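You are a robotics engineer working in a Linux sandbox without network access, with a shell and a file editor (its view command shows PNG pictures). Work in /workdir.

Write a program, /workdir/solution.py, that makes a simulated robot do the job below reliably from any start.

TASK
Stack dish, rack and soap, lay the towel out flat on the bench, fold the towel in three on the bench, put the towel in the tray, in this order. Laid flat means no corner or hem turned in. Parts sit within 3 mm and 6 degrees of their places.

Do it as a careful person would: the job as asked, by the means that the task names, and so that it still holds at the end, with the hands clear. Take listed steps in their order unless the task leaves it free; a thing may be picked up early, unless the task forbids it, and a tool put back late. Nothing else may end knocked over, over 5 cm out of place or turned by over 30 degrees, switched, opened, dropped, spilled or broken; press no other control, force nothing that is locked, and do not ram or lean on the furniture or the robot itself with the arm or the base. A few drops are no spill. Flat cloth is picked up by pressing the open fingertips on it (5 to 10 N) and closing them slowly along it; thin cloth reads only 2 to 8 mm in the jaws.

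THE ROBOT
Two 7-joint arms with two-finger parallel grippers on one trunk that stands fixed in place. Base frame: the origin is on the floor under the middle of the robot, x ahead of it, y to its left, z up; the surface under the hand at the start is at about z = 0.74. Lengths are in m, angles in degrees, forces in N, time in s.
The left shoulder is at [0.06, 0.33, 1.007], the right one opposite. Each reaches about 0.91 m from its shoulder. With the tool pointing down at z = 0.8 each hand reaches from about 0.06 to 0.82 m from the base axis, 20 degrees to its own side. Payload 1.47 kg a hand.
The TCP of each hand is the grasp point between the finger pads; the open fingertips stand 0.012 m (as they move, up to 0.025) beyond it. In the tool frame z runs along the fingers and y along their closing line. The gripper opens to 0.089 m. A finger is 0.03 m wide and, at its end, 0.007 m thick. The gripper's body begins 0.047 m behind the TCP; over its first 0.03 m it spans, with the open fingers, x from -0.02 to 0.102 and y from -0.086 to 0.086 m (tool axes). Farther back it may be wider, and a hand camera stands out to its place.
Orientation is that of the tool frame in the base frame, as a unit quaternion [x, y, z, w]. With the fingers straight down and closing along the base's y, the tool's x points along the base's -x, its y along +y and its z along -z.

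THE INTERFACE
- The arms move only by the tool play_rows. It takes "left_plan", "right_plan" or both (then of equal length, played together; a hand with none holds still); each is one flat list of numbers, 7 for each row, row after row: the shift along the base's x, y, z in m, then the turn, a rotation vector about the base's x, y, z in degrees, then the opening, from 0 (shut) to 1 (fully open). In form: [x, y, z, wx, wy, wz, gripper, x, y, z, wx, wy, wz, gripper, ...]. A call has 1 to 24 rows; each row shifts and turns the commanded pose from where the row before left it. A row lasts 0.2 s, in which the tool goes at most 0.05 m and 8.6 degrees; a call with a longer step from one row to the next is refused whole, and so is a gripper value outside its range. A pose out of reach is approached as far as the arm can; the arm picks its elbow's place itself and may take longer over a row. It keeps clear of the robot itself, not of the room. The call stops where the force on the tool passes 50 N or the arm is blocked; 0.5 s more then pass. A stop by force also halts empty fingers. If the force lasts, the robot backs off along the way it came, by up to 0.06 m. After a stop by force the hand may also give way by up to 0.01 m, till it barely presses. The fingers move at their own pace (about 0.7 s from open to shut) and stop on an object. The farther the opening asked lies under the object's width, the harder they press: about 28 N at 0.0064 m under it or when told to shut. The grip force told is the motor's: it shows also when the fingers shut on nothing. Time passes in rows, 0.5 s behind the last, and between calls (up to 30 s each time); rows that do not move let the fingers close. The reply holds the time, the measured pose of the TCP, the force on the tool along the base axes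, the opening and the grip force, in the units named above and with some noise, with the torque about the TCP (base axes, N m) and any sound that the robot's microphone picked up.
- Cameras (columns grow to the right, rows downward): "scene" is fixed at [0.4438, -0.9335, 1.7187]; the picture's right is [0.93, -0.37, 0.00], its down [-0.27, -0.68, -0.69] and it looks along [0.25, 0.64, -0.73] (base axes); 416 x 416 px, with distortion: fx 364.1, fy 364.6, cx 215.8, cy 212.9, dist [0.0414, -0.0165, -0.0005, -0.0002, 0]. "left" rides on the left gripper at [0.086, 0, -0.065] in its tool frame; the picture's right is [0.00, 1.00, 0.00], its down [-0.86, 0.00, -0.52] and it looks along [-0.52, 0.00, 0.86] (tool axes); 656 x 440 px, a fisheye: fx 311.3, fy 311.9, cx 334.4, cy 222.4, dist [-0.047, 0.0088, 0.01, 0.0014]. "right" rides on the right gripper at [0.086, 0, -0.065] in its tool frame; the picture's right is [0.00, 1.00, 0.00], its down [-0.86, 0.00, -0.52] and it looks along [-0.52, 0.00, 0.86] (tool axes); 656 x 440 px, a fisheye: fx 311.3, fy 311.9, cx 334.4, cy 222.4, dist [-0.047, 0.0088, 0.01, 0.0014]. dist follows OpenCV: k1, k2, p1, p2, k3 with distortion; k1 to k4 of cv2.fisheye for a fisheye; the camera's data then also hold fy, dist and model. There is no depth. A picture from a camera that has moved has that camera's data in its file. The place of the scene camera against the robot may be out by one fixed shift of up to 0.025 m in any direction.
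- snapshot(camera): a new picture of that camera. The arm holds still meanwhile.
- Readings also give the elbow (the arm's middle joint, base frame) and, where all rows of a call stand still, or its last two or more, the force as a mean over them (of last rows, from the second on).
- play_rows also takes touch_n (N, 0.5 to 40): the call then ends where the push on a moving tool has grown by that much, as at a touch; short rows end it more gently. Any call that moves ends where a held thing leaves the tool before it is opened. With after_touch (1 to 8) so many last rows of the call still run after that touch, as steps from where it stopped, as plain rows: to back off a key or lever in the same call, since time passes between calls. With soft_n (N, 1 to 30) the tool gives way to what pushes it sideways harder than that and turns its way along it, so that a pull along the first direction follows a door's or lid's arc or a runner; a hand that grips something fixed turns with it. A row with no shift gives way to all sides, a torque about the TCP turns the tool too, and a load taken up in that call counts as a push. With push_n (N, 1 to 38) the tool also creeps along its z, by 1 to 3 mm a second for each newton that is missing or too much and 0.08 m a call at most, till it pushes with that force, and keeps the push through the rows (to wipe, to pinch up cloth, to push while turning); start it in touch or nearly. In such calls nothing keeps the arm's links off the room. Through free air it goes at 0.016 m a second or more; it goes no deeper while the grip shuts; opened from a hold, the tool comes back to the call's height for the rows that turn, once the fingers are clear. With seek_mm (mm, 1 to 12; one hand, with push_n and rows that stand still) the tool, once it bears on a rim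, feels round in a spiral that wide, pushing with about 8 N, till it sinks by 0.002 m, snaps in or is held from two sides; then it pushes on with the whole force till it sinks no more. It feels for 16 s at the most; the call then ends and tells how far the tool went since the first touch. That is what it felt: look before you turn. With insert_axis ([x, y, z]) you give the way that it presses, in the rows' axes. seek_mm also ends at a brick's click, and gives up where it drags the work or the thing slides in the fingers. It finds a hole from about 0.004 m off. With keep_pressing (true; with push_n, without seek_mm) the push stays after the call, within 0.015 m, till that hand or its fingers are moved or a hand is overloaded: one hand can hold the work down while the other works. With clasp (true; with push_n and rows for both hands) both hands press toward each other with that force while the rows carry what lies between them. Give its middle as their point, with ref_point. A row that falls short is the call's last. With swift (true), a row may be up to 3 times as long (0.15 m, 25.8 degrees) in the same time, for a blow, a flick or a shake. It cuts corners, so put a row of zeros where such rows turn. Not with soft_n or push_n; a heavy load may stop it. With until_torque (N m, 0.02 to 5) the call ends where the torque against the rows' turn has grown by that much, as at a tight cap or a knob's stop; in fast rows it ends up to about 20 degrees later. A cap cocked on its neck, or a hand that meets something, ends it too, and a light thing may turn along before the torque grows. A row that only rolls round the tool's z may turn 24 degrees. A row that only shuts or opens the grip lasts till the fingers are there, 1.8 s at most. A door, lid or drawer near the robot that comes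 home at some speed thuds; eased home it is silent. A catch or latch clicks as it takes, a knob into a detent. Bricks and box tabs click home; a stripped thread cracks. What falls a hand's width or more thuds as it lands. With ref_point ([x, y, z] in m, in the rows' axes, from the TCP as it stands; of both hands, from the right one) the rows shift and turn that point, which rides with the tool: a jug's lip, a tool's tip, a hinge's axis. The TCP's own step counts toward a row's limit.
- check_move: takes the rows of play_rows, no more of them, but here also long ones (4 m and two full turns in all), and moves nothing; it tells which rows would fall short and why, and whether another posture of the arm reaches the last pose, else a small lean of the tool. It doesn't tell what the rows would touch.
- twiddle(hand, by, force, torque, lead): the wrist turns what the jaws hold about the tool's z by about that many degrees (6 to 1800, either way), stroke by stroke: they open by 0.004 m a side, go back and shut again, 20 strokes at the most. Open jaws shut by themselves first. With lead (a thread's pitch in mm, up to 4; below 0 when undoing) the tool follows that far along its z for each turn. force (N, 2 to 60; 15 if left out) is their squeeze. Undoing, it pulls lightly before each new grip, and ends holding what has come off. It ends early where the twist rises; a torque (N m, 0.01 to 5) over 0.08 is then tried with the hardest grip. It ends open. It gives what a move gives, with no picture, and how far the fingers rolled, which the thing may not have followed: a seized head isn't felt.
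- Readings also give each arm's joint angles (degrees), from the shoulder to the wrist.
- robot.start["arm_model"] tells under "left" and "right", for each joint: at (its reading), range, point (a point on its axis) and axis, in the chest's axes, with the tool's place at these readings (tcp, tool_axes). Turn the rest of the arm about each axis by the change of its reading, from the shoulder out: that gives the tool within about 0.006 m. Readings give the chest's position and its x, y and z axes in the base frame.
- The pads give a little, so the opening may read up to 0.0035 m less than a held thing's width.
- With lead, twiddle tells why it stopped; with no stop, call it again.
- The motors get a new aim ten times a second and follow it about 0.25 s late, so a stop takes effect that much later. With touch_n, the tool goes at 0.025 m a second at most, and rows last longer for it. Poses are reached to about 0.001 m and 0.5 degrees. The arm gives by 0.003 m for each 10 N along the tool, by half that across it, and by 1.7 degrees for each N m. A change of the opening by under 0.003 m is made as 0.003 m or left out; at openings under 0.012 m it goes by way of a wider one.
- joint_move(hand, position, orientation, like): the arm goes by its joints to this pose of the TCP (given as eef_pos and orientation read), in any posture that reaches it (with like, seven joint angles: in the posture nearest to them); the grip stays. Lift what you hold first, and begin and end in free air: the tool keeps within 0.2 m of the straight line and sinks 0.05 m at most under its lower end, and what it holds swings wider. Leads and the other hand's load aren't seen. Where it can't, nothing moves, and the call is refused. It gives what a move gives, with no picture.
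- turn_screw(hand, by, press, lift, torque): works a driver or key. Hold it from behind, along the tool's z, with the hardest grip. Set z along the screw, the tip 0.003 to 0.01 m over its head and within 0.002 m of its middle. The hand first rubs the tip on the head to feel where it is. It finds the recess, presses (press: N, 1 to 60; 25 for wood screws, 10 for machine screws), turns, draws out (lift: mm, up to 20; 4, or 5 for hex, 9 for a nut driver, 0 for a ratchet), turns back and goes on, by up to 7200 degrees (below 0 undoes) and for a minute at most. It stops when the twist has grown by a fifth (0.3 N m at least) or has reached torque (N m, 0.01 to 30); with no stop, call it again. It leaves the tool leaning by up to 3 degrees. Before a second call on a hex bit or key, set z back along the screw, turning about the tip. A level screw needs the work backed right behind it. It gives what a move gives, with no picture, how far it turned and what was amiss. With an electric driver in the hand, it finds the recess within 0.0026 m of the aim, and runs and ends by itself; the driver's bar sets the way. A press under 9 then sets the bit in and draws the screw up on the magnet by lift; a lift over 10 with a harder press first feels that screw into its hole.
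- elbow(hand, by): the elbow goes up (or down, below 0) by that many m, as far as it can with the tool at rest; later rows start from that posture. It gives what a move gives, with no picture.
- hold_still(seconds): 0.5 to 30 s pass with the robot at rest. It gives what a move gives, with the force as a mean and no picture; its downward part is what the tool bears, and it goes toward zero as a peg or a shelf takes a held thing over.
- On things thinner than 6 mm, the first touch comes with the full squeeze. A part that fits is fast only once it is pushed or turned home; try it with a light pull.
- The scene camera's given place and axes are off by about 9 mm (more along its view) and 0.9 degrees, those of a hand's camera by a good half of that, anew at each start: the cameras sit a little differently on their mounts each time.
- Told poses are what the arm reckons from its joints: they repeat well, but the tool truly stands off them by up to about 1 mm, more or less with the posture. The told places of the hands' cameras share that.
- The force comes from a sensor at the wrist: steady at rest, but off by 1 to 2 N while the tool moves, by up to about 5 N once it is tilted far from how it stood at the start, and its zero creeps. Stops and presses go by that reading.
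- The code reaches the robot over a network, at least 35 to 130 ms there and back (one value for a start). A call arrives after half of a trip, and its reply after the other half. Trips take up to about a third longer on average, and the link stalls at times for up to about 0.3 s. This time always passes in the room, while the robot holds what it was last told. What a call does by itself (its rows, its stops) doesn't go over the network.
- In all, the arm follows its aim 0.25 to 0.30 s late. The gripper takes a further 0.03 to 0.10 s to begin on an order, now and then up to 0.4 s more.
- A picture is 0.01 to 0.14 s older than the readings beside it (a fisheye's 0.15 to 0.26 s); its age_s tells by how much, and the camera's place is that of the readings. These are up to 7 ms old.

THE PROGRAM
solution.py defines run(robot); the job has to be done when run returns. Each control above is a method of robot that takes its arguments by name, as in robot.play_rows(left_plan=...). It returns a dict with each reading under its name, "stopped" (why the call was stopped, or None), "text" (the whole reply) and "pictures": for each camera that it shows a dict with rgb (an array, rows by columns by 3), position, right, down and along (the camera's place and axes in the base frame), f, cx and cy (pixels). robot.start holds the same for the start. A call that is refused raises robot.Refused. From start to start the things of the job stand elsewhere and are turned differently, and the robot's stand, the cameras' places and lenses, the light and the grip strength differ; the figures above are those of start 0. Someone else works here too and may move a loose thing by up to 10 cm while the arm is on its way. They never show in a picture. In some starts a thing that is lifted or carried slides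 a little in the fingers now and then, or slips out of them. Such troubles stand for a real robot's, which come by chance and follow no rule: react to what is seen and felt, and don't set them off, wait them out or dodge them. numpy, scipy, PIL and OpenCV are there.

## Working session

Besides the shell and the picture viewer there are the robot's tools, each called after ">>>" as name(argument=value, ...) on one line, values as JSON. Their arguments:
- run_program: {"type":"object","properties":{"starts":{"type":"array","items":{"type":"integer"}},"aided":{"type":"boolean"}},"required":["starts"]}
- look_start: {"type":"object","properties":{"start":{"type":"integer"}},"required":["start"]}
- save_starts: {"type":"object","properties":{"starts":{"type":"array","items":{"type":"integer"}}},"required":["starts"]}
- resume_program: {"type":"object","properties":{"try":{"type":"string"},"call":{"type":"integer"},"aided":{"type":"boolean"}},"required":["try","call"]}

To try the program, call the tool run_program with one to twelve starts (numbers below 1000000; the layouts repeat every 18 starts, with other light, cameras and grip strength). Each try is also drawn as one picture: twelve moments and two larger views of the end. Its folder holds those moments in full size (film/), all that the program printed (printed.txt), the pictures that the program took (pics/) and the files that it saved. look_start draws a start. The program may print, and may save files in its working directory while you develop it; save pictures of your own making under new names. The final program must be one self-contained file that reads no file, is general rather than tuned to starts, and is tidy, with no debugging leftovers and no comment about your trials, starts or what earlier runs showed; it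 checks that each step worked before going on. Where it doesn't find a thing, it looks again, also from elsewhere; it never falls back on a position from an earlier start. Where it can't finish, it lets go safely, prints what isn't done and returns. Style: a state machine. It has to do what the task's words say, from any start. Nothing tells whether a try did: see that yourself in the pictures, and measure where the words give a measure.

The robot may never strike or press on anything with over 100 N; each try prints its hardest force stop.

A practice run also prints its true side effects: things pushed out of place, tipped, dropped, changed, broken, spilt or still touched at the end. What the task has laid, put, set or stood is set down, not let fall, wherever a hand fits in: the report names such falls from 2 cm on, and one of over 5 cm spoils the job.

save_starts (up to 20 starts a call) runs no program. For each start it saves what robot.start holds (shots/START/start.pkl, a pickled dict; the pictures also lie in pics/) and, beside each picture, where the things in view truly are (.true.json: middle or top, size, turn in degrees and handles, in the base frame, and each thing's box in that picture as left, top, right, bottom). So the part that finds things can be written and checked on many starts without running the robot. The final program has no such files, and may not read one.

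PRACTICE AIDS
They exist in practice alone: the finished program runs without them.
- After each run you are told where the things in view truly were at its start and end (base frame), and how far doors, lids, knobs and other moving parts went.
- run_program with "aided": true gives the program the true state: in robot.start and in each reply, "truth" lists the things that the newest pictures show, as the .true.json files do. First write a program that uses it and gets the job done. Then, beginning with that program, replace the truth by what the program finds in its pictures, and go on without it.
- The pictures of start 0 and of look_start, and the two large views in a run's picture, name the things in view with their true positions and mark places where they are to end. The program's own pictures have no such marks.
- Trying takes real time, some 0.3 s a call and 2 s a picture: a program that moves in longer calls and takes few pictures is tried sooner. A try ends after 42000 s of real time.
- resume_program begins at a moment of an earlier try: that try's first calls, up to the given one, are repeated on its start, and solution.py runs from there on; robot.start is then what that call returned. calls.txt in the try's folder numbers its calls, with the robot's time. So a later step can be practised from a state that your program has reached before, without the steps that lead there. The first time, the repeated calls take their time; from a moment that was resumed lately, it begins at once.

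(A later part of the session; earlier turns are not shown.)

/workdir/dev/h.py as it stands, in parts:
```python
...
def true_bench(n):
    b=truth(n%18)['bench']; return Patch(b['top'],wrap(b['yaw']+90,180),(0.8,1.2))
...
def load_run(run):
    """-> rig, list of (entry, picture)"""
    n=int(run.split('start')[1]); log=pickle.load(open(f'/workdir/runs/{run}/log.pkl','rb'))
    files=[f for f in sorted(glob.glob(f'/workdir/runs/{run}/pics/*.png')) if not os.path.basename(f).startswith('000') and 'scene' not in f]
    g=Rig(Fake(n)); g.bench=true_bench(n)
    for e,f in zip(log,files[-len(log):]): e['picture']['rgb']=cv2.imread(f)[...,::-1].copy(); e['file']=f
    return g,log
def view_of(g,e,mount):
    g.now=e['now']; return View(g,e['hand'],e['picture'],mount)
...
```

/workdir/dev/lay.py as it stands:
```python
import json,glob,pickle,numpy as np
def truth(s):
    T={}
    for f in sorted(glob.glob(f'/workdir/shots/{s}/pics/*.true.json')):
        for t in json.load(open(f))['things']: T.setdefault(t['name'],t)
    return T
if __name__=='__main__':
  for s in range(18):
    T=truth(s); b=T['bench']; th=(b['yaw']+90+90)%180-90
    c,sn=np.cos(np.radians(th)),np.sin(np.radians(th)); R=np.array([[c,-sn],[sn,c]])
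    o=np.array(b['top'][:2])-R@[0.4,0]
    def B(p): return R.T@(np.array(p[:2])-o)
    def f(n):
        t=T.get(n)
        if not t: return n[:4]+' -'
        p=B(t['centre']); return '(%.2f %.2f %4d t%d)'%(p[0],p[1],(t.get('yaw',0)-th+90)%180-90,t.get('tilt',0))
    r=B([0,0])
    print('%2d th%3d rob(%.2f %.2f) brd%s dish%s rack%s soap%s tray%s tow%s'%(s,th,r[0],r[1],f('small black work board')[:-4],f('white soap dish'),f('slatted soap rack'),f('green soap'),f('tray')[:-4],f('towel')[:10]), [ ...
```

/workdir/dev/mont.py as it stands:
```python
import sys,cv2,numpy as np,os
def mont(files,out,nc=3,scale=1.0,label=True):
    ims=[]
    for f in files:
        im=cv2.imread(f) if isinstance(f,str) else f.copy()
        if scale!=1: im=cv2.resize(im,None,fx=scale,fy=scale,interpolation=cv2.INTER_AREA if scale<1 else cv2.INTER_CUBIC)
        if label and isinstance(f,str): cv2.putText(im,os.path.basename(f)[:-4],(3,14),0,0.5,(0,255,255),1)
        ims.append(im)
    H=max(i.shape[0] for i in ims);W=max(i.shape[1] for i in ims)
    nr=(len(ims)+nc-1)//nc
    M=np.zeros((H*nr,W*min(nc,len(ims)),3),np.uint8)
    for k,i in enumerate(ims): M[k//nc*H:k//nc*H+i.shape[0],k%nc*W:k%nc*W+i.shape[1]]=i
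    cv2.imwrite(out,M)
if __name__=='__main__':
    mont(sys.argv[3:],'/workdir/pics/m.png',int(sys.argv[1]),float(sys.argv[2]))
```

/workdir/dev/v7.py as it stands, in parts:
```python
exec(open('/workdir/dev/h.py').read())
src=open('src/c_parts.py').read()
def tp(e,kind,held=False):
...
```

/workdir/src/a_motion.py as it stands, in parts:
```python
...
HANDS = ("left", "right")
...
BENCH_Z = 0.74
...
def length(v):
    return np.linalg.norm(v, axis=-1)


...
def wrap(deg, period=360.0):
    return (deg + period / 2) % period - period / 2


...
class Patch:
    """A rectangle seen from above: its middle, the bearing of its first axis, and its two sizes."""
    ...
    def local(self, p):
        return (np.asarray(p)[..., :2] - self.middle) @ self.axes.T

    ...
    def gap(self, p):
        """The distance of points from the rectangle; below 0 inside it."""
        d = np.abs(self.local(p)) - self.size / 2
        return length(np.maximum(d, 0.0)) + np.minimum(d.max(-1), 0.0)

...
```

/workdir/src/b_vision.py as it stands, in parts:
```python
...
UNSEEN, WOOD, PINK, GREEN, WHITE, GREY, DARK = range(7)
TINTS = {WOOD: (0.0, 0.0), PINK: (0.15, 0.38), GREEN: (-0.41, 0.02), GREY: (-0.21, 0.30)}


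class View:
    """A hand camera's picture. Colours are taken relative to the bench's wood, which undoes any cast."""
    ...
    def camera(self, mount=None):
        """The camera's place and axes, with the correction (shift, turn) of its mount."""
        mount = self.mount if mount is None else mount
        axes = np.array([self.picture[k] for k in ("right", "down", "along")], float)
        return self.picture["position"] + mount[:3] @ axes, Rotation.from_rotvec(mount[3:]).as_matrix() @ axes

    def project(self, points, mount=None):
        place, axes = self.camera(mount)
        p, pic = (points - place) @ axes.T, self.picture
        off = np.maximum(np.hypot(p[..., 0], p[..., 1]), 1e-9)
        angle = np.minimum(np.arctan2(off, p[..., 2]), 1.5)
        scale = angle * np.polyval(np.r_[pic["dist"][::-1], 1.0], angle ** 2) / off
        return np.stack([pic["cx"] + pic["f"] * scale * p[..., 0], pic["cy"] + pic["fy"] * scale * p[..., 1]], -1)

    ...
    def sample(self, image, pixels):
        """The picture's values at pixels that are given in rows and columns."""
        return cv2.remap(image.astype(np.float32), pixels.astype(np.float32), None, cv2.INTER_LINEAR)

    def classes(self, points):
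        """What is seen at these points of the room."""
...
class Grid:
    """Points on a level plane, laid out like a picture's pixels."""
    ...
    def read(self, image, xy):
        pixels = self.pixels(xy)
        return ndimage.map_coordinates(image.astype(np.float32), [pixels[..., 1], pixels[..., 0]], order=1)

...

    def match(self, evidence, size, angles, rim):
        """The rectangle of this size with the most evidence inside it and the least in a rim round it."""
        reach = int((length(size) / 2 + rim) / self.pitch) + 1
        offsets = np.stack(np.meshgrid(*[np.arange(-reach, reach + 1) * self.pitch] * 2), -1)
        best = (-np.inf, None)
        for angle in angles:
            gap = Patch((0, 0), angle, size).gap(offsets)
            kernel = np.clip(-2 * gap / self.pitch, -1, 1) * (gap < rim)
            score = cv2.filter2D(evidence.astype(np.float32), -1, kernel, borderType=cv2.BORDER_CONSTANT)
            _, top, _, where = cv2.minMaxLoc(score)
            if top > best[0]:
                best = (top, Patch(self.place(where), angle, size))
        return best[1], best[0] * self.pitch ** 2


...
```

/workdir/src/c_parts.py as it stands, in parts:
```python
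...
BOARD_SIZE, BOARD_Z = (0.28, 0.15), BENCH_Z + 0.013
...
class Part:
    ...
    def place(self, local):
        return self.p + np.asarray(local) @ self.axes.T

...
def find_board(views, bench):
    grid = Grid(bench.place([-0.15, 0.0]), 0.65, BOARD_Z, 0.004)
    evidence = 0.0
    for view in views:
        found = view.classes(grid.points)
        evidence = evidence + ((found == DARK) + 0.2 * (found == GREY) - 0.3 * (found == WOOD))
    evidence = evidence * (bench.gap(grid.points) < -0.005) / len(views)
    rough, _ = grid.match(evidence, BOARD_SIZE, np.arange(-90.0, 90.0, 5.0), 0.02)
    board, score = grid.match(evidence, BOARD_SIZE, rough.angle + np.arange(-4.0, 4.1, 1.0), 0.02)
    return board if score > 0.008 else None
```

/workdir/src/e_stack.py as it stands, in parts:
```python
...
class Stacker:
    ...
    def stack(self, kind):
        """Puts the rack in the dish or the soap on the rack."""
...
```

View /workdir/pics/m.png

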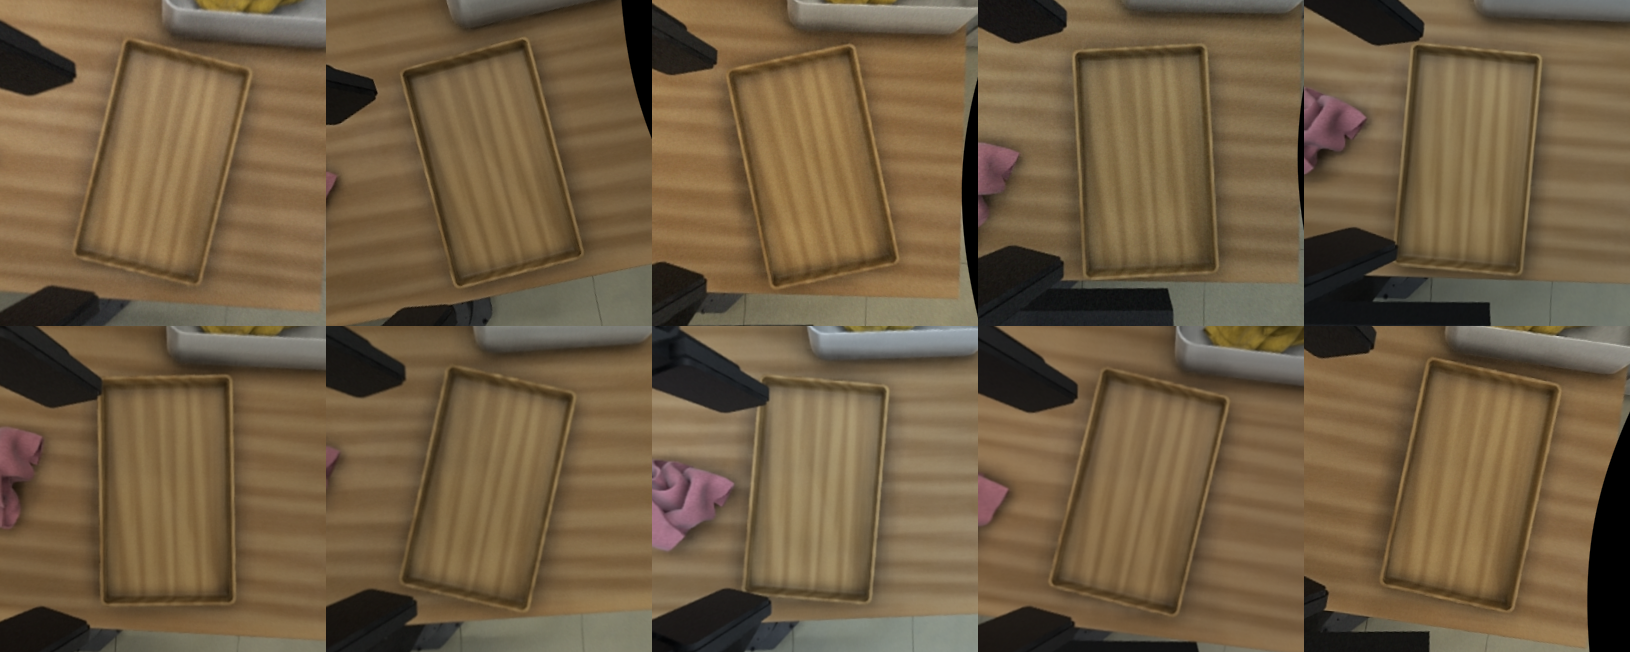

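```bash
cd /workdir && python3 - <<'EOF'
p='src/b_vision.py'; s=open(p).read()
a=s.index("    def match(self")
s=s[:a]+'''    def match(self, evidence, size, angles, profile):
        """The rectangle of this size that fits the evidence best, and how well.

        The profile tells what the evidence counts for, by its distance outside the rectangle's edge.
        """
        reach = int((length(size) / 2 + max(profile)) / self.pitch) + 1
        offsets = np.stack(np.meshgrid(*[np.arange(-reach, reach + 1) * self.pitch] * 2), -1)

        def fit(angle):
            kernel = np.interp(Patch((0, 0), angle, size).gap(offsets), list(profile), list(profile.values()))
            score = cv2.filter2D(evidence.astype(np.float32), -1, kernel, borderType=cv2.BORDER_CONSTANT)
            _, top, _, where = cv2.minMaxLoc(score)
            return top * self.pitch ** 2, angle, where

        rough = max(map(fit, angles))[1]
        score, angle, where = max(map(fit, rough + (angles[1] - angles[0]) * np.linspace(-0.8, 0.8, 9)))
        return Patch(self.place(where), angle, size), score


def find_bench(views):
    """The bench's top, its first axis pointing away from the robot."""
    grid = Grid((0.7, 0.0), 1.0, BENCH_Z, 0.006)
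    evidence = 0.0
    for view in views:
        found = view.classes(grid.points)
        evidence = evidence + np.where(found == WOOD, 1.0, np.where(found == UNSEEN, 0.0, -0.5))
    return grid.match(evidence, BENCH_SIZE, np.arange(-45.0, 46.0, 3.0), {-0.004: 1, 0.004: -1, 0.06: -1, 0.064: 0})[0]


def find_tray(view, bench):
    """The tray, by its bright rim and the shade inside that, or None."""
    grid = Grid(view.camera()[0], 0.6, TRAY_TOP, 0.003)
    wood = (view.classes(grid.points) == WOOD) & (bench.gap(grid.points) < 0.03)
    bright = view.sample(view.colour[..., 2], view.project(grid.points)) * wood
    around = cv2.GaussianBlur(bright, (0, 0), 4) / (cv2.GaussianBlur(wood.astype(np.float32), (0, 0), 4) + 1e-3)
    evidence = np.clip(bright - around, -0.15, 0.15) * wood
    tray, score = grid.match(evidence, TRAY_SIZE, bench.angle + np.arange(-90.0, 90.0, 2.5),
                             {-0.028: 0, -0.023: 0.3, -0.013: -1, -0.004: 1, 0.003: 0})
    return tray if score > 0.0004 else None, score
'''
s=s.replace('''GREY: (-0.21, 0.30)}
''','''GREY: (-0.21, 0.30)}
BENCH_SIZE = (0.8, 1.2)
TRAY_SIZE, TRAY_WALL, TRAY_TOP = (0.365, 0.215), 0.0075, BENCH_Z + 0.028
''')
open(p,'w').write(s)
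p='src/c_parts.py'; s=open(p).read()
a=s.index("    rough, _ = grid.match(evidence, BOARD_SIZE"); b=s.index("    return board if score")
s=s[:a]+'''    board, score = grid.match(evidence, BOARD_SIZE, np.arange(-90.0, 90.0, 5.0), {-0.002: 1, 0.002: -1, 0.02: -1, 0.022: 0})
'''+s[b:]
open(p,'w').write(s)
EOF
cat > dev/t2.py <<'EOF'
exec(open('/workdir/dev/h.py').read())
def show(s,r):
    t=truth(s)['tray inside']; p,sc=r
    return 'None %.5f'%sc if p is None else '(%.0f %.0f a%.1f %.5f)'%(*((p.middle-t['top'][:2])*1000),wrap(p.angle-t['yaw']-90,180),sc)
for s in (0,2,4,5,6,7,9,11,12,15,17):
    g,log=load_run(f'014_start{s}'); t0=time.time()
    V=[View(g,h,g.robot.start['pictures'][h],np.zeros(6)) for h in HANDS]
    b=find_bench(V); tb=true_bench(s); t1=time.time()
    out=[show(s,find_tray(v,g.bench)) for v in V]
    out+=[e['tag']+show(s,find_tray(view_of(g,e,np.zeros(6)),g.bench)) for e in log if e['tag'] in('tray','home')]
    print(s,(tb.local(b.middle)*1000).round(),round(b.angle-tb.angle,1),*out,'%.1f %.1f'%(t1-t0,time.time()-t1))
EOF
python3 dev/t2.py
```

```text
0 [3. 1.] 0.4 None 0.00040 (-1 -3 a0.0 0.00087) home(-2 2 a0.0 0.00080) tray(1 1 a0.0 0.00132) 0.6 2.9
2 [-4.  4.] -1.2 (-211 540 a87.0 0.00056) (-5 3 a1.5 0.00076) home(-68 -92 a-88.5 0.00055) tray(0 -6 a0.5 0.00107) 0.6 2.9
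4 [-2.  8.] 1.4 None 0.00034 (6 4 a1.0 0.00086) home(-3 -7 a1.0 0.00088) tray(-5 4 a1.0 0.00137) 0.5 2.8
5 [-9. -5.] 1.0 None 0.00032 (-6 -4 a0.5 0.00099) home(10 2 a0.0 0.00092) tray(4 -6 a0.0 0.00086) 0.6 3.0
6 [ 4. -5.] -0.8 (55 274 a89.5 0.00042) (1 0 a-0.5 0.00094) home(0 7 a0.0 0.00094) tray(5 -1 a-0.5 0.00112) 0.6 3.0
7 [-9.  2.] 1.8 None 0.00036 (-11 1 a0.5 0.00094) home(4 -5 a0.0 0.00080) tray(-2 -7 a-0.5 0.00109) 0.6 2.9
9 [-2. -5.] -0.4 (-133 550 a-74.0 0.00044) (4 -4 a0.5 0.00079) home(-3 0 a0.0 0.00074) tray(2 3 a0.0 0.00125) 0.5 2.8
11 [ -2. -14.] -0.6 (-28 284 a-85.5 0.00046) (-18 7 a-1.0 0.00061) home(-1 -3 a-1.0 0.00069) tray(0 -2 a-1.0 0.00093) 0.5 2.8
12 [-4. 16.] 0.0 None 0.00036 (-4 6 a0.0 0.00069) home(-4 -3 a-1.0 0.00093) tray(-4 3 a-1.0 0.00123) 0.6 2.9
15 [-1. -2.] 0.0 None 0.00033 (-4 -11 a1.5 0.00081) home(3 0 a2.0 0.00077) tray(68 -92 a-89.5 0.00056) 0.6 2.7
17 [-5.  4.] 0.0 (2 40 a0.5 0.00040) (-24 3 a0.5 0.00085) home(4 2 a0.5 0.00067) tray(2 -6 a0.5 0.00136) 0.5 2.6
```

```bash
cd /workdir && ls -la . src dev && wc -l src/* dev/*.py && cat src/a_motion.py
```

```text
.:
total 96
drwxr-xr-x  8 agent agent  4096 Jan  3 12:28 .
drwxr-xr-x 22 root  root   4096 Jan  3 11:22 ..
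drwxr-xr-x  2 agent agent  4096 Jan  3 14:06 dev
drwxr-xr-x  2 agent agent  4096 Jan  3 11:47 pics
drwxr-xr-x 50 agent agent  4096 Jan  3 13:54 runs
drwxr-xr-x 20 agent agent  4096 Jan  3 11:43 shots
-rw-r--r--  1 agent agent 63355 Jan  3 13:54 solution.py
drwxr-xr-x  2 agent agent  4096 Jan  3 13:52 src
drwxr-xr-x  3 agent agent  4096 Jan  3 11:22 start0

dev:
total 164
drwxr-xr-x 2 agent agent 4096 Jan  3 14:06 .
drwxr-xr-x 8 agent agent 4096 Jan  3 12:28 ..
-rw-r--r-- 1 agent agent 9130 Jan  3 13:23 a_motion_v1.py
-rw-r--r-- 1 agent agent 6387 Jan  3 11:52 base.py
-rw-r--r-- 1 agent agent 1608 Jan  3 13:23 c1.py
-rw-r--r-- 1 agent agent 1418 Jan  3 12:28 e1.py
-rw-r--r-- 1 agent agent 1439 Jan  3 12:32 e2.py
-rw-r--r-- 1 agent agent 1152 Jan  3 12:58 e3.py
-rw-r--r-- 1 agent agent 2567 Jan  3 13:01 e4.py
-rw-r--r-- 1 agent agent 1527 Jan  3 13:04 e5.py
-rw-r--r-- 1 agent agent  326 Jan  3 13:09 e6.py
-rw-r--r-- 1 agent agent  903 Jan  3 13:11 e7.py
-rw-r--r-- 1 agent agent 1247 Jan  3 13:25 e8.py
-rw-r--r-- 1 agent agent 1481 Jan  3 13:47 e9.py
-rw-r--r-- 1 agent agent 2230 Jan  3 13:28 h.py
-rw-r--r-- 1 agent agent  905 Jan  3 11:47 k1.py
-rw-r--r-- 1 agent agent  325 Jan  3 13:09 k2.py
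-rw-r--r-- 1 agent agent 1332 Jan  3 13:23 k3.py
-rw-r--r-- 1 agent agent 1495 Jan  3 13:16 k4.py
-rw-r--r-- 1 agent agent 1388 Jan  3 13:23 k5.py
-rw-r--r-- 1 agent agent  787 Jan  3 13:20 k6.py
-rw-r--r-- 1 agent agent  308 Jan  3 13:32 k7.py
-rw-r--r-- 1 agent agent 1097 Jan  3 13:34 k8.py
-rw-r--r-- 1 agent agent 1048 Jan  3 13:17 lay.py
-rwxr-xr-x 1 agent agent  185 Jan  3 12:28 mk.sh
-rw-r--r-- 1 agent agent  785 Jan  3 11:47 mont.py
-rw-r--r-- 1 agent agent 1002 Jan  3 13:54 mounts14.pkl
-rw-r--r-- 1 agent agent  805 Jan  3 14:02 t1.py
-rw-r--r-- 1 agent agent  724 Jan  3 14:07 t2.py
-rw-r--r-- 1 agent agent  832 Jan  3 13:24 v1.py
-rw-r--r-- 1 agent agent  912 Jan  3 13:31 v2.py
-rw-r--r-- 1 agent agent  913 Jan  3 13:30 v3.py
-rw-r--r-- 1 agent agent  787 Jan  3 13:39 v4.py
-rw-r--r-- 1 agent agent  609 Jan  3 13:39 v5.py
-rw-r--r-- 1 agent agent  542 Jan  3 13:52 v6.py
-rw-r--r-- 1 agent agent  894 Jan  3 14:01 v7.py
-rw-r--r-- 1 agent agent 3196 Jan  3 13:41 x_common.py

src:
total 72
drwxr-xr-x 2 agent agent  4096 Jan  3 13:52 .
drwxr-xr-x 8 agent agent  4096 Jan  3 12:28 ..
-rw-r--r-- 1 agent agent 19374 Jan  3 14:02 a_motion.py
-rw-r--r-- 1 agent agent  7844 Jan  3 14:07 b_vision.py
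-rw-r--r-- 1 agent agent 12228 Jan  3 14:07 c_parts.py
-rw-r--r-- 1 agent agent  2204 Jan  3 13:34 d_eyes.py
-rw-r--r-- 1 agent agent 17560 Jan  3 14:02 e_stack.py
   422 src/a_motion.py
   148 src/b_vision.py
   233 src/c_parts.py
    45 src/d_eyes.py
   326 src/e_stack.py
   224 dev/a_motion_v1.py
   100 dev/base.py
    23 dev/c1.py
    24 dev/e1.py
    27 dev/e2.py
    23 dev/e3.py
    44 dev/e4.py
    22 dev/e5.py
     7 dev/e6.py
    21 dev/e7.py
    22 dev/e8.py
    35 dev/e9.py
    40 dev/h.py
    12 dev/k1.py
     6 dev/k2.py
    31 dev/k3.py
    24 dev/k4.py
    25 dev/k5.py
    13 dev/k6.py
     3 dev/k7.py
    17 dev/k8.py
    18 dev/lay.py
    15 dev/mont.py
    13 dev/t1.py
    11 dev/t2.py
    15 dev/v1.py
    17 dev/v2.py
    14 dev/v3.py
    16 dev/v4.py
    13 dev/v5.py
    12 dev/v6.py
    16 dev/v7.py
    52 dev/x_common.py
  2129 total
import itertools

import cv2
import numpy as np
from scipy import ndimage, optimize
from scipy.spatial.transform import Rotation

HANDS = ("left", "right")
OTHER = {"left": "right", "right": "left"}
SIDE = {"left": 1.0, "right": -1.0}
FULL_OPENING = 0.0888
CAMERA_IN_TOOL = np.array([0.086, 0.0, -0.065])
BENCH_Z = 0.74
SAFE_GAP = 0.025


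class Trouble(Exception):
    """A step did not work out."""


# ---------------------------------------------------------------- geometry

def unit(v):
    v = np.asarray(v, float)
    return v / np.maximum(np.linalg.norm(v, axis=-1, keepdims=True), 1e-12)


def length(v):
    return np.linalg.norm(v, axis=-1)


def heading(deg):
    return np.array([np.cos(np.radians(deg)), np.sin(np.radians(deg))])


def bearing(v):
    return float(np.degrees(np.arctan2(v[1], v[0])))


def wrap(deg, period=360.0):
    return (deg + period / 2) % period - period / 2


def across(v):
    return np.array([-v[1], v[0]])


def at(xy, z):
    xy = np.asarray(xy, float)[..., :2]
    return np.concatenate([xy, np.broadcast_to(np.asarray(z, float)[..., None], xy.shape[:-1] + (1,))], axis=-1)


def turn_z(deg):
    return Rotation.from_euler("z", deg, degrees=True).as_matrix()


def tip_reach(opening):
    """How far the fingertips stand beyond the TCP."""
    return np.sqrt(0.055 ** 2 - (opening / 2 - 0.009) ** 2) - 0.030


class Patch:
    """A rectangle seen from above: its middle, the bearing of its first axis, and its two sizes."""

    def __init__(self, middle, angle, size):
        self.middle = np.array(middle[:2], float)
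        self.angle = float(angle)
        self.size = np.array(size, float)
        self.axes = np.array([heading(angle), heading(angle + 90)])

    def local(self, p):
        return (np.asarray(p)[..., :2] - self.middle) @ self.axes.T

    def place(self, uv):
        return self.middle + np.asarray(uv, float) @ self.axes

    def corners(self):
        return self.place(np.array([[-1, -1], [1, -1], [1, 1], [-1, 1]]) * self.size / 2)

    def outline(self, count=8):
        c = self.corners()
        return np.concatenate([np.linspace(a, b, count, endpoint=False) for a, b in zip(c, np.roll(c, -1, 0))])

    def gap(self, p):
        """The distance of points from the rectangle; below 0 inside it."""
        d = np.abs(self.local(p)) - self.size / 2
        return length(np.maximum(d, 0.0)) + np.minimum(d.max(-1), 0.0)

    def gap_to(self, other):
        return min(self.gap(other.outline()).min(), other.gap(self.outline()).min(), self.gap(other.middle))


class Pose:
    """A TCP pose: place, yaw of the tool's x (not wrapped), and the fingers' lean from straight down.

    The lean is a level vector that points where the fingers do and is as long as the angle in degrees.
    """

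    def __init__(self, p, yaw=0.0, lean=(0.0, 0.0)):
        self.p = np.array(p, float)
        self.yaw = float(yaw)
        self.lean = np.array(lean, float)
        tilt = Rotation.from_rotvec([self.lean[1], -self.lean[0], 0.0], degrees=True).as_matrix()
        self.axes = tilt @ turn_z(self.yaw) @ np.diag([1.0, -1.0, -1.0])

    @staticmethod
    def from_axes(p, axes, near_yaw):
        z = axes[:, 2]
        lean = unit(z[:2]) * np.degrees(np.arctan2(np.hypot(z[0], z[1]), -z[2]))
        upright = Rotation.from_rotvec([-lean[1], lean[0], 0.0], degrees=True).as_matrix() @ axes
        return Pose(p, near_yaw + wrap(bearing(upright[:, 0]) - near_yaw), lean)

    def moved_to(self, p):
        return Pose(p, self.yaw, self.lean)

    def raised(self, dz):
        return self.moved_to(self.p + [0.0, 0.0, dz])

    def backed(self, distance):
        return self.moved_to(self.p - distance * self.axes[:, 2])

    def toward(self, other, s):
        return Pose(self.p + s * (other.p - self.p), self.yaw + s * (other.yaw - self.yaw),
                    self.lean + s * (other.lean - self.lean))


def in_step(paths, step=0.04, turn=8.0, gentle=False):
    """Cuts each hand's path into the same number of short pieces; `gentle` starts and ends slowly."""
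    longest = max(len(path) for path in paths.values())
    paths = {h: path + path[-1:] * (max(longest, 2) - len(path)) for h, path in paths.items()}
    legs = np.max([[max(length(b.p - a.p) / step, (abs(b.yaw - a.yaw) + length(b.lean - a.lean)) / turn, 1e-6)
                    for a, b in zip(path, path[1:])] for path in paths.values()], axis=0)
    marks = np.r_[0.0, np.cumsum(legs)]
    pace = np.ones(int(np.ceil(marks[-1])))
    if gentle:
        pace = np.r_[0.25, 0.5, 0.75, pace[3:], 0.75, 0.5, 0.25]
    times = np.r_[0.0, np.cumsum(pace)] * marks[-1] / pace.sum()
    leg = np.minimum(np.searchsorted(marks, times, side="right") - 1, len(legs) - 1)
    return {h: [path[k].toward(path[k + 1], (t - marks[k]) / legs[k]) for k, t in zip(leg, times)]
            for h, path in paths.items()}


# ---------------------------------------------------------------- arms

class Arm:
    """The kinematics and the bulk of one arm. Joint angles may come in stacks."""

    EASY = np.array([0.0, 0.0, 0.0, 90.0, 0.0, 90.0, 0.0])
    SPAN = 0.632
    RADII = np.array([0.06, 0.06, 0.055, 0.05, 0.035, 0.045, 0.055, 0.055, 0.05, 0.04, 0.04, 0.03, 0.02])
    HEADROOM = np.array([0.1] * 7 + [0.05, 0.0] + [-0.1] * 4)

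    def __init__(self, model, chest, chest_axes, side):
        axes = np.array(chest_axes, float).T
        self.side = side
        self.zero = np.array(model["at"], float)
        self.limits = np.array(model["range"], float)
        self.points = np.array(model["point"]) @ axes.T + chest
        self.spins = unit(np.array(model["axis"]) @ axes.T)
        self.skews = np.cross(np.eye(3), self.spins[:, None])
        self.tcp = axes @ np.array(model["tcp"]) + chest
        self.tool = axes @ np.array(model["tool_axes"]).T
        self.shoulder = self.points[0]

    def forward(self, q):
        """The TCP, the tool's axes, and a point and the direction of each joint's axis."""
        angle = np.radians(q - self.zero)[..., None, None]
        turns = np.eye(3) + np.sin(angle) * self.skews + (1 - np.cos(angle)) * (self.skews @ self.skews)
        rot, shift, points, spins = np.broadcast_to(np.eye(3), q.shape[:-1] + (3, 3)), 0.0, [], []
        for k in range(7):
            points.append(rot @ self.points[k] + shift)
            spins.append(rot @ self.spins[k])
            rot = rot @ turns[..., k, :, :]
            shift = points[-1] - rot @ self.points[k]
        return rot @ self.tcp + shift, rot @ self.tool, np.stack(points, -2), np.stack(spins, -2)

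    def balls(self, q):
        """The middles of the balls (RADII) that cover the arm from the upper arm to the fingertips."""
        tcp, tool, points, spins = self.forward(q)
        elbow, wrist, flange = (points[..., k, :] for k in (3, 5, 6))
        out, bow = self.side * spins[..., 3, :], self.side * spins[..., 5, :]
        x, y, z = (tool[..., k] for k in range(3))
        forearm = -self.side * spins[..., 4, :]
        return np.stack([(self.shoulder + points[..., 2, :]) / 2, points[..., 2, :], elbow + 0.07 * out,
                         wrist - 0.24 * forearm, wrist - 0.11 * forearm + 0.085 * bow, wrist + 0.075 * bow,
                         wrist, flange - 0.09 * z, flange + 0.02 * z, tcp - 0.07 * z + 0.045 * y,
                         tcp - 0.07 * z - 0.045 * y, tcp - 0.075 * z + 0.08 * x, tcp], -2)

    def linearise(self, q, pose):
        """The least joint step that leads to the pose, and the step's Jacobian and its inverse."""
        tcp, tool, points, spins = self.forward(q)
        twist = Rotation.from_matrix(pose.axes @ np.swapaxes(tool, -1, -2)).as_rotvec()
        error = np.concatenate([pose.p - tcp, 0.3 * twist], -1)
        columns = np.concatenate([np.cross(spins, tcp[..., None, :] - points), 0.3 * spins], -1)
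        jacobian = np.swapaxes(columns, -1, -2)
        inverse = columns @ np.linalg.inv(jacobian @ columns + 2e-5 * np.eye(6))
        return np.degrees(inverse @ error[..., None])[..., 0], jacobian, inverse

    def track(self, q, poses):
        """The joint angles that the arm passes when it follows the poses with the least joint motion."""
        passed = []
        for pose in poses:
            for _ in range(2):
                q = q + np.clip(self.linearise(q, pose)[0], -20.0, 20.0)
            passed.append(q)
        return np.array(passed)

    def easy_posture(self, pose):
        """Joint angles that reach the pose with the elbow up."""
        turn = -self.side * self.azimuth(pose.p)
        q = np.array([turn, 10.0, 0.0, 110.0, 0.0, 60.0, self.side * pose.yaw + turn])
        for count in range(30):
            step, jacobian, inverse = self.linearise(q, pose)
            if count < 25:
                step += 0.7 * (np.eye(7) - inverse @ jacobian) @ ((self.EASY - q) * [0, 0, 1, 0, 0.3, 0, 0])
            q += step * min(1.0, 20.0 / max(np.abs(step).max(), 1e-9))
        return q

    def swivels(self, q, pose, count=14):
        """Postures that hold the pose as the elbow swings either way; q is the middle one."""
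        way = np.linalg.svd(self.linearise(q, pose)[1])[2][-1] * [[1.0], [-1.0]]
        found = [np.array([q, q])]
        for _ in range(count):
            found.append(self.track(found[-1] + 14.0 * way, [pose])[0])
            way = unit(found[-1] - found[-2])
        found = np.array(found)
        return np.concatenate([found[:0:-1, 1], found[:, 0]])

    def azimuth(self, p):
        return bearing(np.asarray(p)[:2] - self.shoulder[:2])

    def slack(self, pose):
        """How much farther the arm could stretch at this pose."""
        z = pose.axes[:, 2]
        to_flange = pose.p - 0.247 * z - self.shoulder
        along = to_flange @ z
        return self.SPAN - np.hypot(along, length(to_flange - along * z) - 0.076)

    def reaching(self, p, yaw, way=None, most=50.0):
        """The pose at p that leans no more than the reach asks; outward, or in the plane of `way`."""
        out = heading(self.azimuth(p))
        if way is not None:
            out = np.asarray(way) * np.sign(np.dot(way, out))
        for angle in np.arange(0.0, most + 0.1, 2.5):
            pose = Pose(p, yaw, out * angle)
            if self.slack(pose) >= 0:
                break
        return pose


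class Rig:
    """Moves the two arms along poses, clear of the room, and keeps the newest readings."""

    SHELF_FROM, SHELF_Z = 0.03, 1.37

    def __init__(self, robot):
        self.robot = robot
        self.now = start = robot.start
        self.bench = None
        self.arm = {h: Arm(start["arm_model"][h], np.array(start["chest position"]), start["chest axes"], SIDE[h])
                    for h in HANDS}
        self.grip = {h: 0.0 if start[h + "_finger_force"] > 3 else min(1.0, self.opening(h) / FULL_OPENING)
                     for h in HANDS}

    def opening(self, hand):
        return self.now[hand + "_opening"]

    def wrench(self, hand):
        return np.array([self.now[hand + "_contact_force"], self.now[hand + "_wrist_torque"]], float)

    def joints(self, hand):
        return np.array(self.now[hand + "_joint angles"], float)

    def pose(self, hand):
        p = np.array(self.now[hand + "_eef_pos"], float)
        axes = Rotation.from_quat(self.now[hand + "_orientation"]).as_matrix()
        q = self.joints(hand)
        return Pose.from_axes(p, axes, self.arm[hand].azimuth(p) + SIDE[hand] * q[6])

    def easy_yaw(self, hand, p, yaw, period=180.0, bias=0.0):
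        """Of the yaws that do the same job, the one that turns the wrist least."""
        rest = self.arm[hand].azimuth(p) + bias
        return rest + wrap(yaw - rest, period)

    def margin(self, hand, q, other=None):
        """The least gap that postures leave to the room, the own base, the joints' limits and the other arm."""
        arm = self.arm[hand]
        balls = arm.balls(q)
        local = self.bench.local(balls)
        walls = (self.bench.size / 2 - np.stack([local[..., 0], np.abs(local[..., 1])], -1)).min(-1)
        shelf = length(np.maximum(np.stack([self.SHELF_FROM - local[..., 0], self.SHELF_Z - balls[..., 2]], -1), 0))
        floor = balls[..., 2] - BENCH_Z - arm.HEADROOM
        gap = (np.minimum(np.minimum(walls, shelf), floor) - arm.RADII).min(-1)
        column = at(arm.shoulder, 0.0) + np.minimum(balls[..., 4:, :], arm.shoulder + 0.05) * [0, 0, 1]
        gap = np.minimum(gap, (length(balls[..., 4:, :] - column) - arm.RADII[4:]).min(-1) - 0.055)
        gap = np.minimum(gap, 0.004 * np.minimum(q - arm.limits[:, 0], arm.limits[:, 1] - q).min(-1))
        if other is not None:
            theirs = self.arm[OTHER[hand]].balls(other)
            apart = length(balls[..., :, None, :] - theirs[..., None, :, :]) - arm.RADII[:, None] - arm.RADII
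            gap = np.minimum(gap, apart.min((-1, -2)) + 0.015)
        return gap

    def best_posture(self, hand, path, other=None):
        """The posture to begin a path in, with the gap that the arm then keeps all the way."""
        arm = self.arm[hand]
        poses = in_step({hand: path}, 0.05, 12.0)[hand]
        if min(arm.slack(pose) for pose in poses) < -0.008:
            return None, -1.0
        choices = arm.swivels(arm.easy_posture(path[0]), path[0])
        gaps = self.margin(hand, arm.track(choices, poses), other).min(0)
        best = np.argmax(np.minimum(gaps, 0.06) - 0.001 * np.abs(np.arange(len(choices)) - len(choices) // 2))
        return choices[best], gaps[best]

    def pick(self, hand, plans, other=None):
        """Of (path, anything) pairs in their order of preference, the first that leaves the arm room."""
        best = (SAFE_GAP, None)
        for plan in plans:
            gap = self.best_posture(hand, plan[0], other)[1]
            if gap >= 0.04:
                return plan
            if gap > best[0]:
                best = (gap, plan)
        if best[1] is None:
            raise Trouble(f"the {hand} arm finds no way")
        return best[1]

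    def play(self, rows, **options):
        """Plays rows given per hand, in as many calls as they need; tells why they were stopped."""
        count = len(next(iter(rows.values())))
        for part in np.array_split(np.arange(count), -(-count // 24)):
            plans = {h + "_plan": [float(v) for v in np.asarray(r)[part].ravel()] for h, r in rows.items()}
            self.now = self.robot.play_rows(**plans, **options)
            for hand, r in rows.items():
                self.grip[hand] = float(r[part[-1]][6])
            if self.now["stopped"]:
                return self.now["stopped"]
        return None

    def follow(self, paths, step=0.04, turn=8.0, grips=None, gentle=False, settle=0, **options):
        """Moves the hands in step through their poses. Without `touch_n`, a stop on the way is trouble."""
        def pieces():
            return in_step({h: [self.pose(h)] + (p if isinstance(p, list) else [p]) for h, p in paths.items()},
                           step, turn, gentle)

        for hand, poses in pieces().items():
            self.make_room(hand, poses)
        rows = {}
        for hand, poses in pieces().items():
            grip = (grips or {}).get(hand, self.grip[hand])
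            poses = poses + poses[-1:] * settle
            rows[hand] = [np.r_[b.p - a.p, Rotation.from_matrix(b.axes @ a.axes.T).as_rotvec(degrees=True), grip]
                          for a, b in zip(poses, poses[1:])]
        stopped = self.play(rows, **options)
        if stopped and "touch_n" not in options:
            raise Trouble("a move was stopped: " + str(stopped))
        if not stopped and any(length(self.pose(h).p - poses[-1].p) > 0.02 for h, poses in pieces().items()):
            raise Trouble("a move fell short")
        return stopped

    def home_in(self, hand, pose, tolerance=0.0005):
        """Closes in on a pose by short moves till the readings agree with it."""
        for _ in range(4):
            now = self.pose(hand)
            if length((now.p - pose.p) * [1, 1, 0.3]) < tolerance and np.abs(now.axes - pose.axes).max() < tolerance / 0.08:
                return
            self.follow({hand: now.toward(pose, 0.6)}, step=0.02, settle=1)

    def make_room(self, hand, poses):
        """Swings the elbow, with the tool at rest, if it would come too near the room on this path."""
        arm, q = self.arm[hand], self.joints(hand)
        enough = min(SAFE_GAP, self.margin(hand, q) - 0.003)
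        if self.margin(hand, arm.track(q, poses)).min() >= enough:
            return
        choices = arm.swivels(q, poses[0])
        middle = len(choices) // 2
        here = self.margin(hand, choices)
        gaps = self.margin(hand, arm.track(choices, poses)).min(0)
        for k in range(len(choices)):
            if here[min(k, middle):max(k, middle) + 1].min() < enough:
                gaps[k] = -1.0
        best = np.argmax(np.minimum(gaps, 0.05) - 0.001 * np.abs(np.arange(len(choices)) - middle))
        if gaps[best] < enough:
            raise Trouble(f"the {hand} arm has no room for a move")
        stride = 1 if poses[0].p[2] < BENCH_Z + 0.1 else 3
        for k in np.linspace(middle, best, 1 - (-abs(best - middle) // stride))[1:]:
            self.move_joints(hand, poses[0], choices[int(round(k))])

    def move_joints(self, hand, pose, q):
        self.now = self.robot.joint_move(
            hand=hand, position=[float(v) for v in pose.p], like=[float(v) for v in q],
            orientation=[float(v) for v in Rotation.from_matrix(pose.axes).as_quat()])
        if self.now["stopped"]:
            raise Trouble("a move was stopped: " + str(self.now["stopped"]))

    def go(self, hand, pose, then=(), grip=None, settle=0):
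        """Takes a hand through free air to a pose, into a posture that suits the poses to come."""
        arm, q, start, other = self.arm[hand], self.joints(hand), self.pose(hand), self.joints(OTHER[hand])
        goal, gap = self.best_posture(hand, [pose, *then])
        if gap < SAFE_GAP:
            raise Trouble(f"the {hand} arm has no room at a pose")
        straight = arm.track(q, in_step({hand: [start, pose]})[hand])
        onward = arm.track(straight[-1], in_step({hand: [pose, *then]})[hand])
        straight_gap = min(self.margin(hand, straight, other).min(), self.margin(hand, onward).min())
        if straight_gap < min(gap, 0.05) - 0.005 or np.abs(straight[-1] - goal).max() > 40:
            swing = np.linspace(q, goal, 25)
            low = arm.forward(swing)[0][:, 2].min() < min(start.p[2], pose.p[2], BENCH_Z + 0.15) - 0.015
            if not low and self.margin(hand, swing, other).min() >= min(SAFE_GAP, self.margin(hand, q, other) - 0.003):
                try:
                    self.move_joints(hand, pose, goal)
                    if grip is None and not settle:
                        return
                    pose = Pose.from_axes(pose.p, pose.axes, self.pose(hand).yaw)
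                except self.robot.Refused:
                    pass
        self.follow({hand: pose}, grips=None if grip is None else {hand: grip}, settle=settle)

    def set_grip(self, grips, rows=1, **options):
        return self.play({h: [np.r_[np.zeros(6), self.grip[h] + (g - self.grip[h]) * (k + 1) / rows]
                              for k in range(rows)] for h, g in grips.items()}, **options)

    def wait(self, seconds):
        self.now = self.robot.hold_still(seconds=seconds)
```

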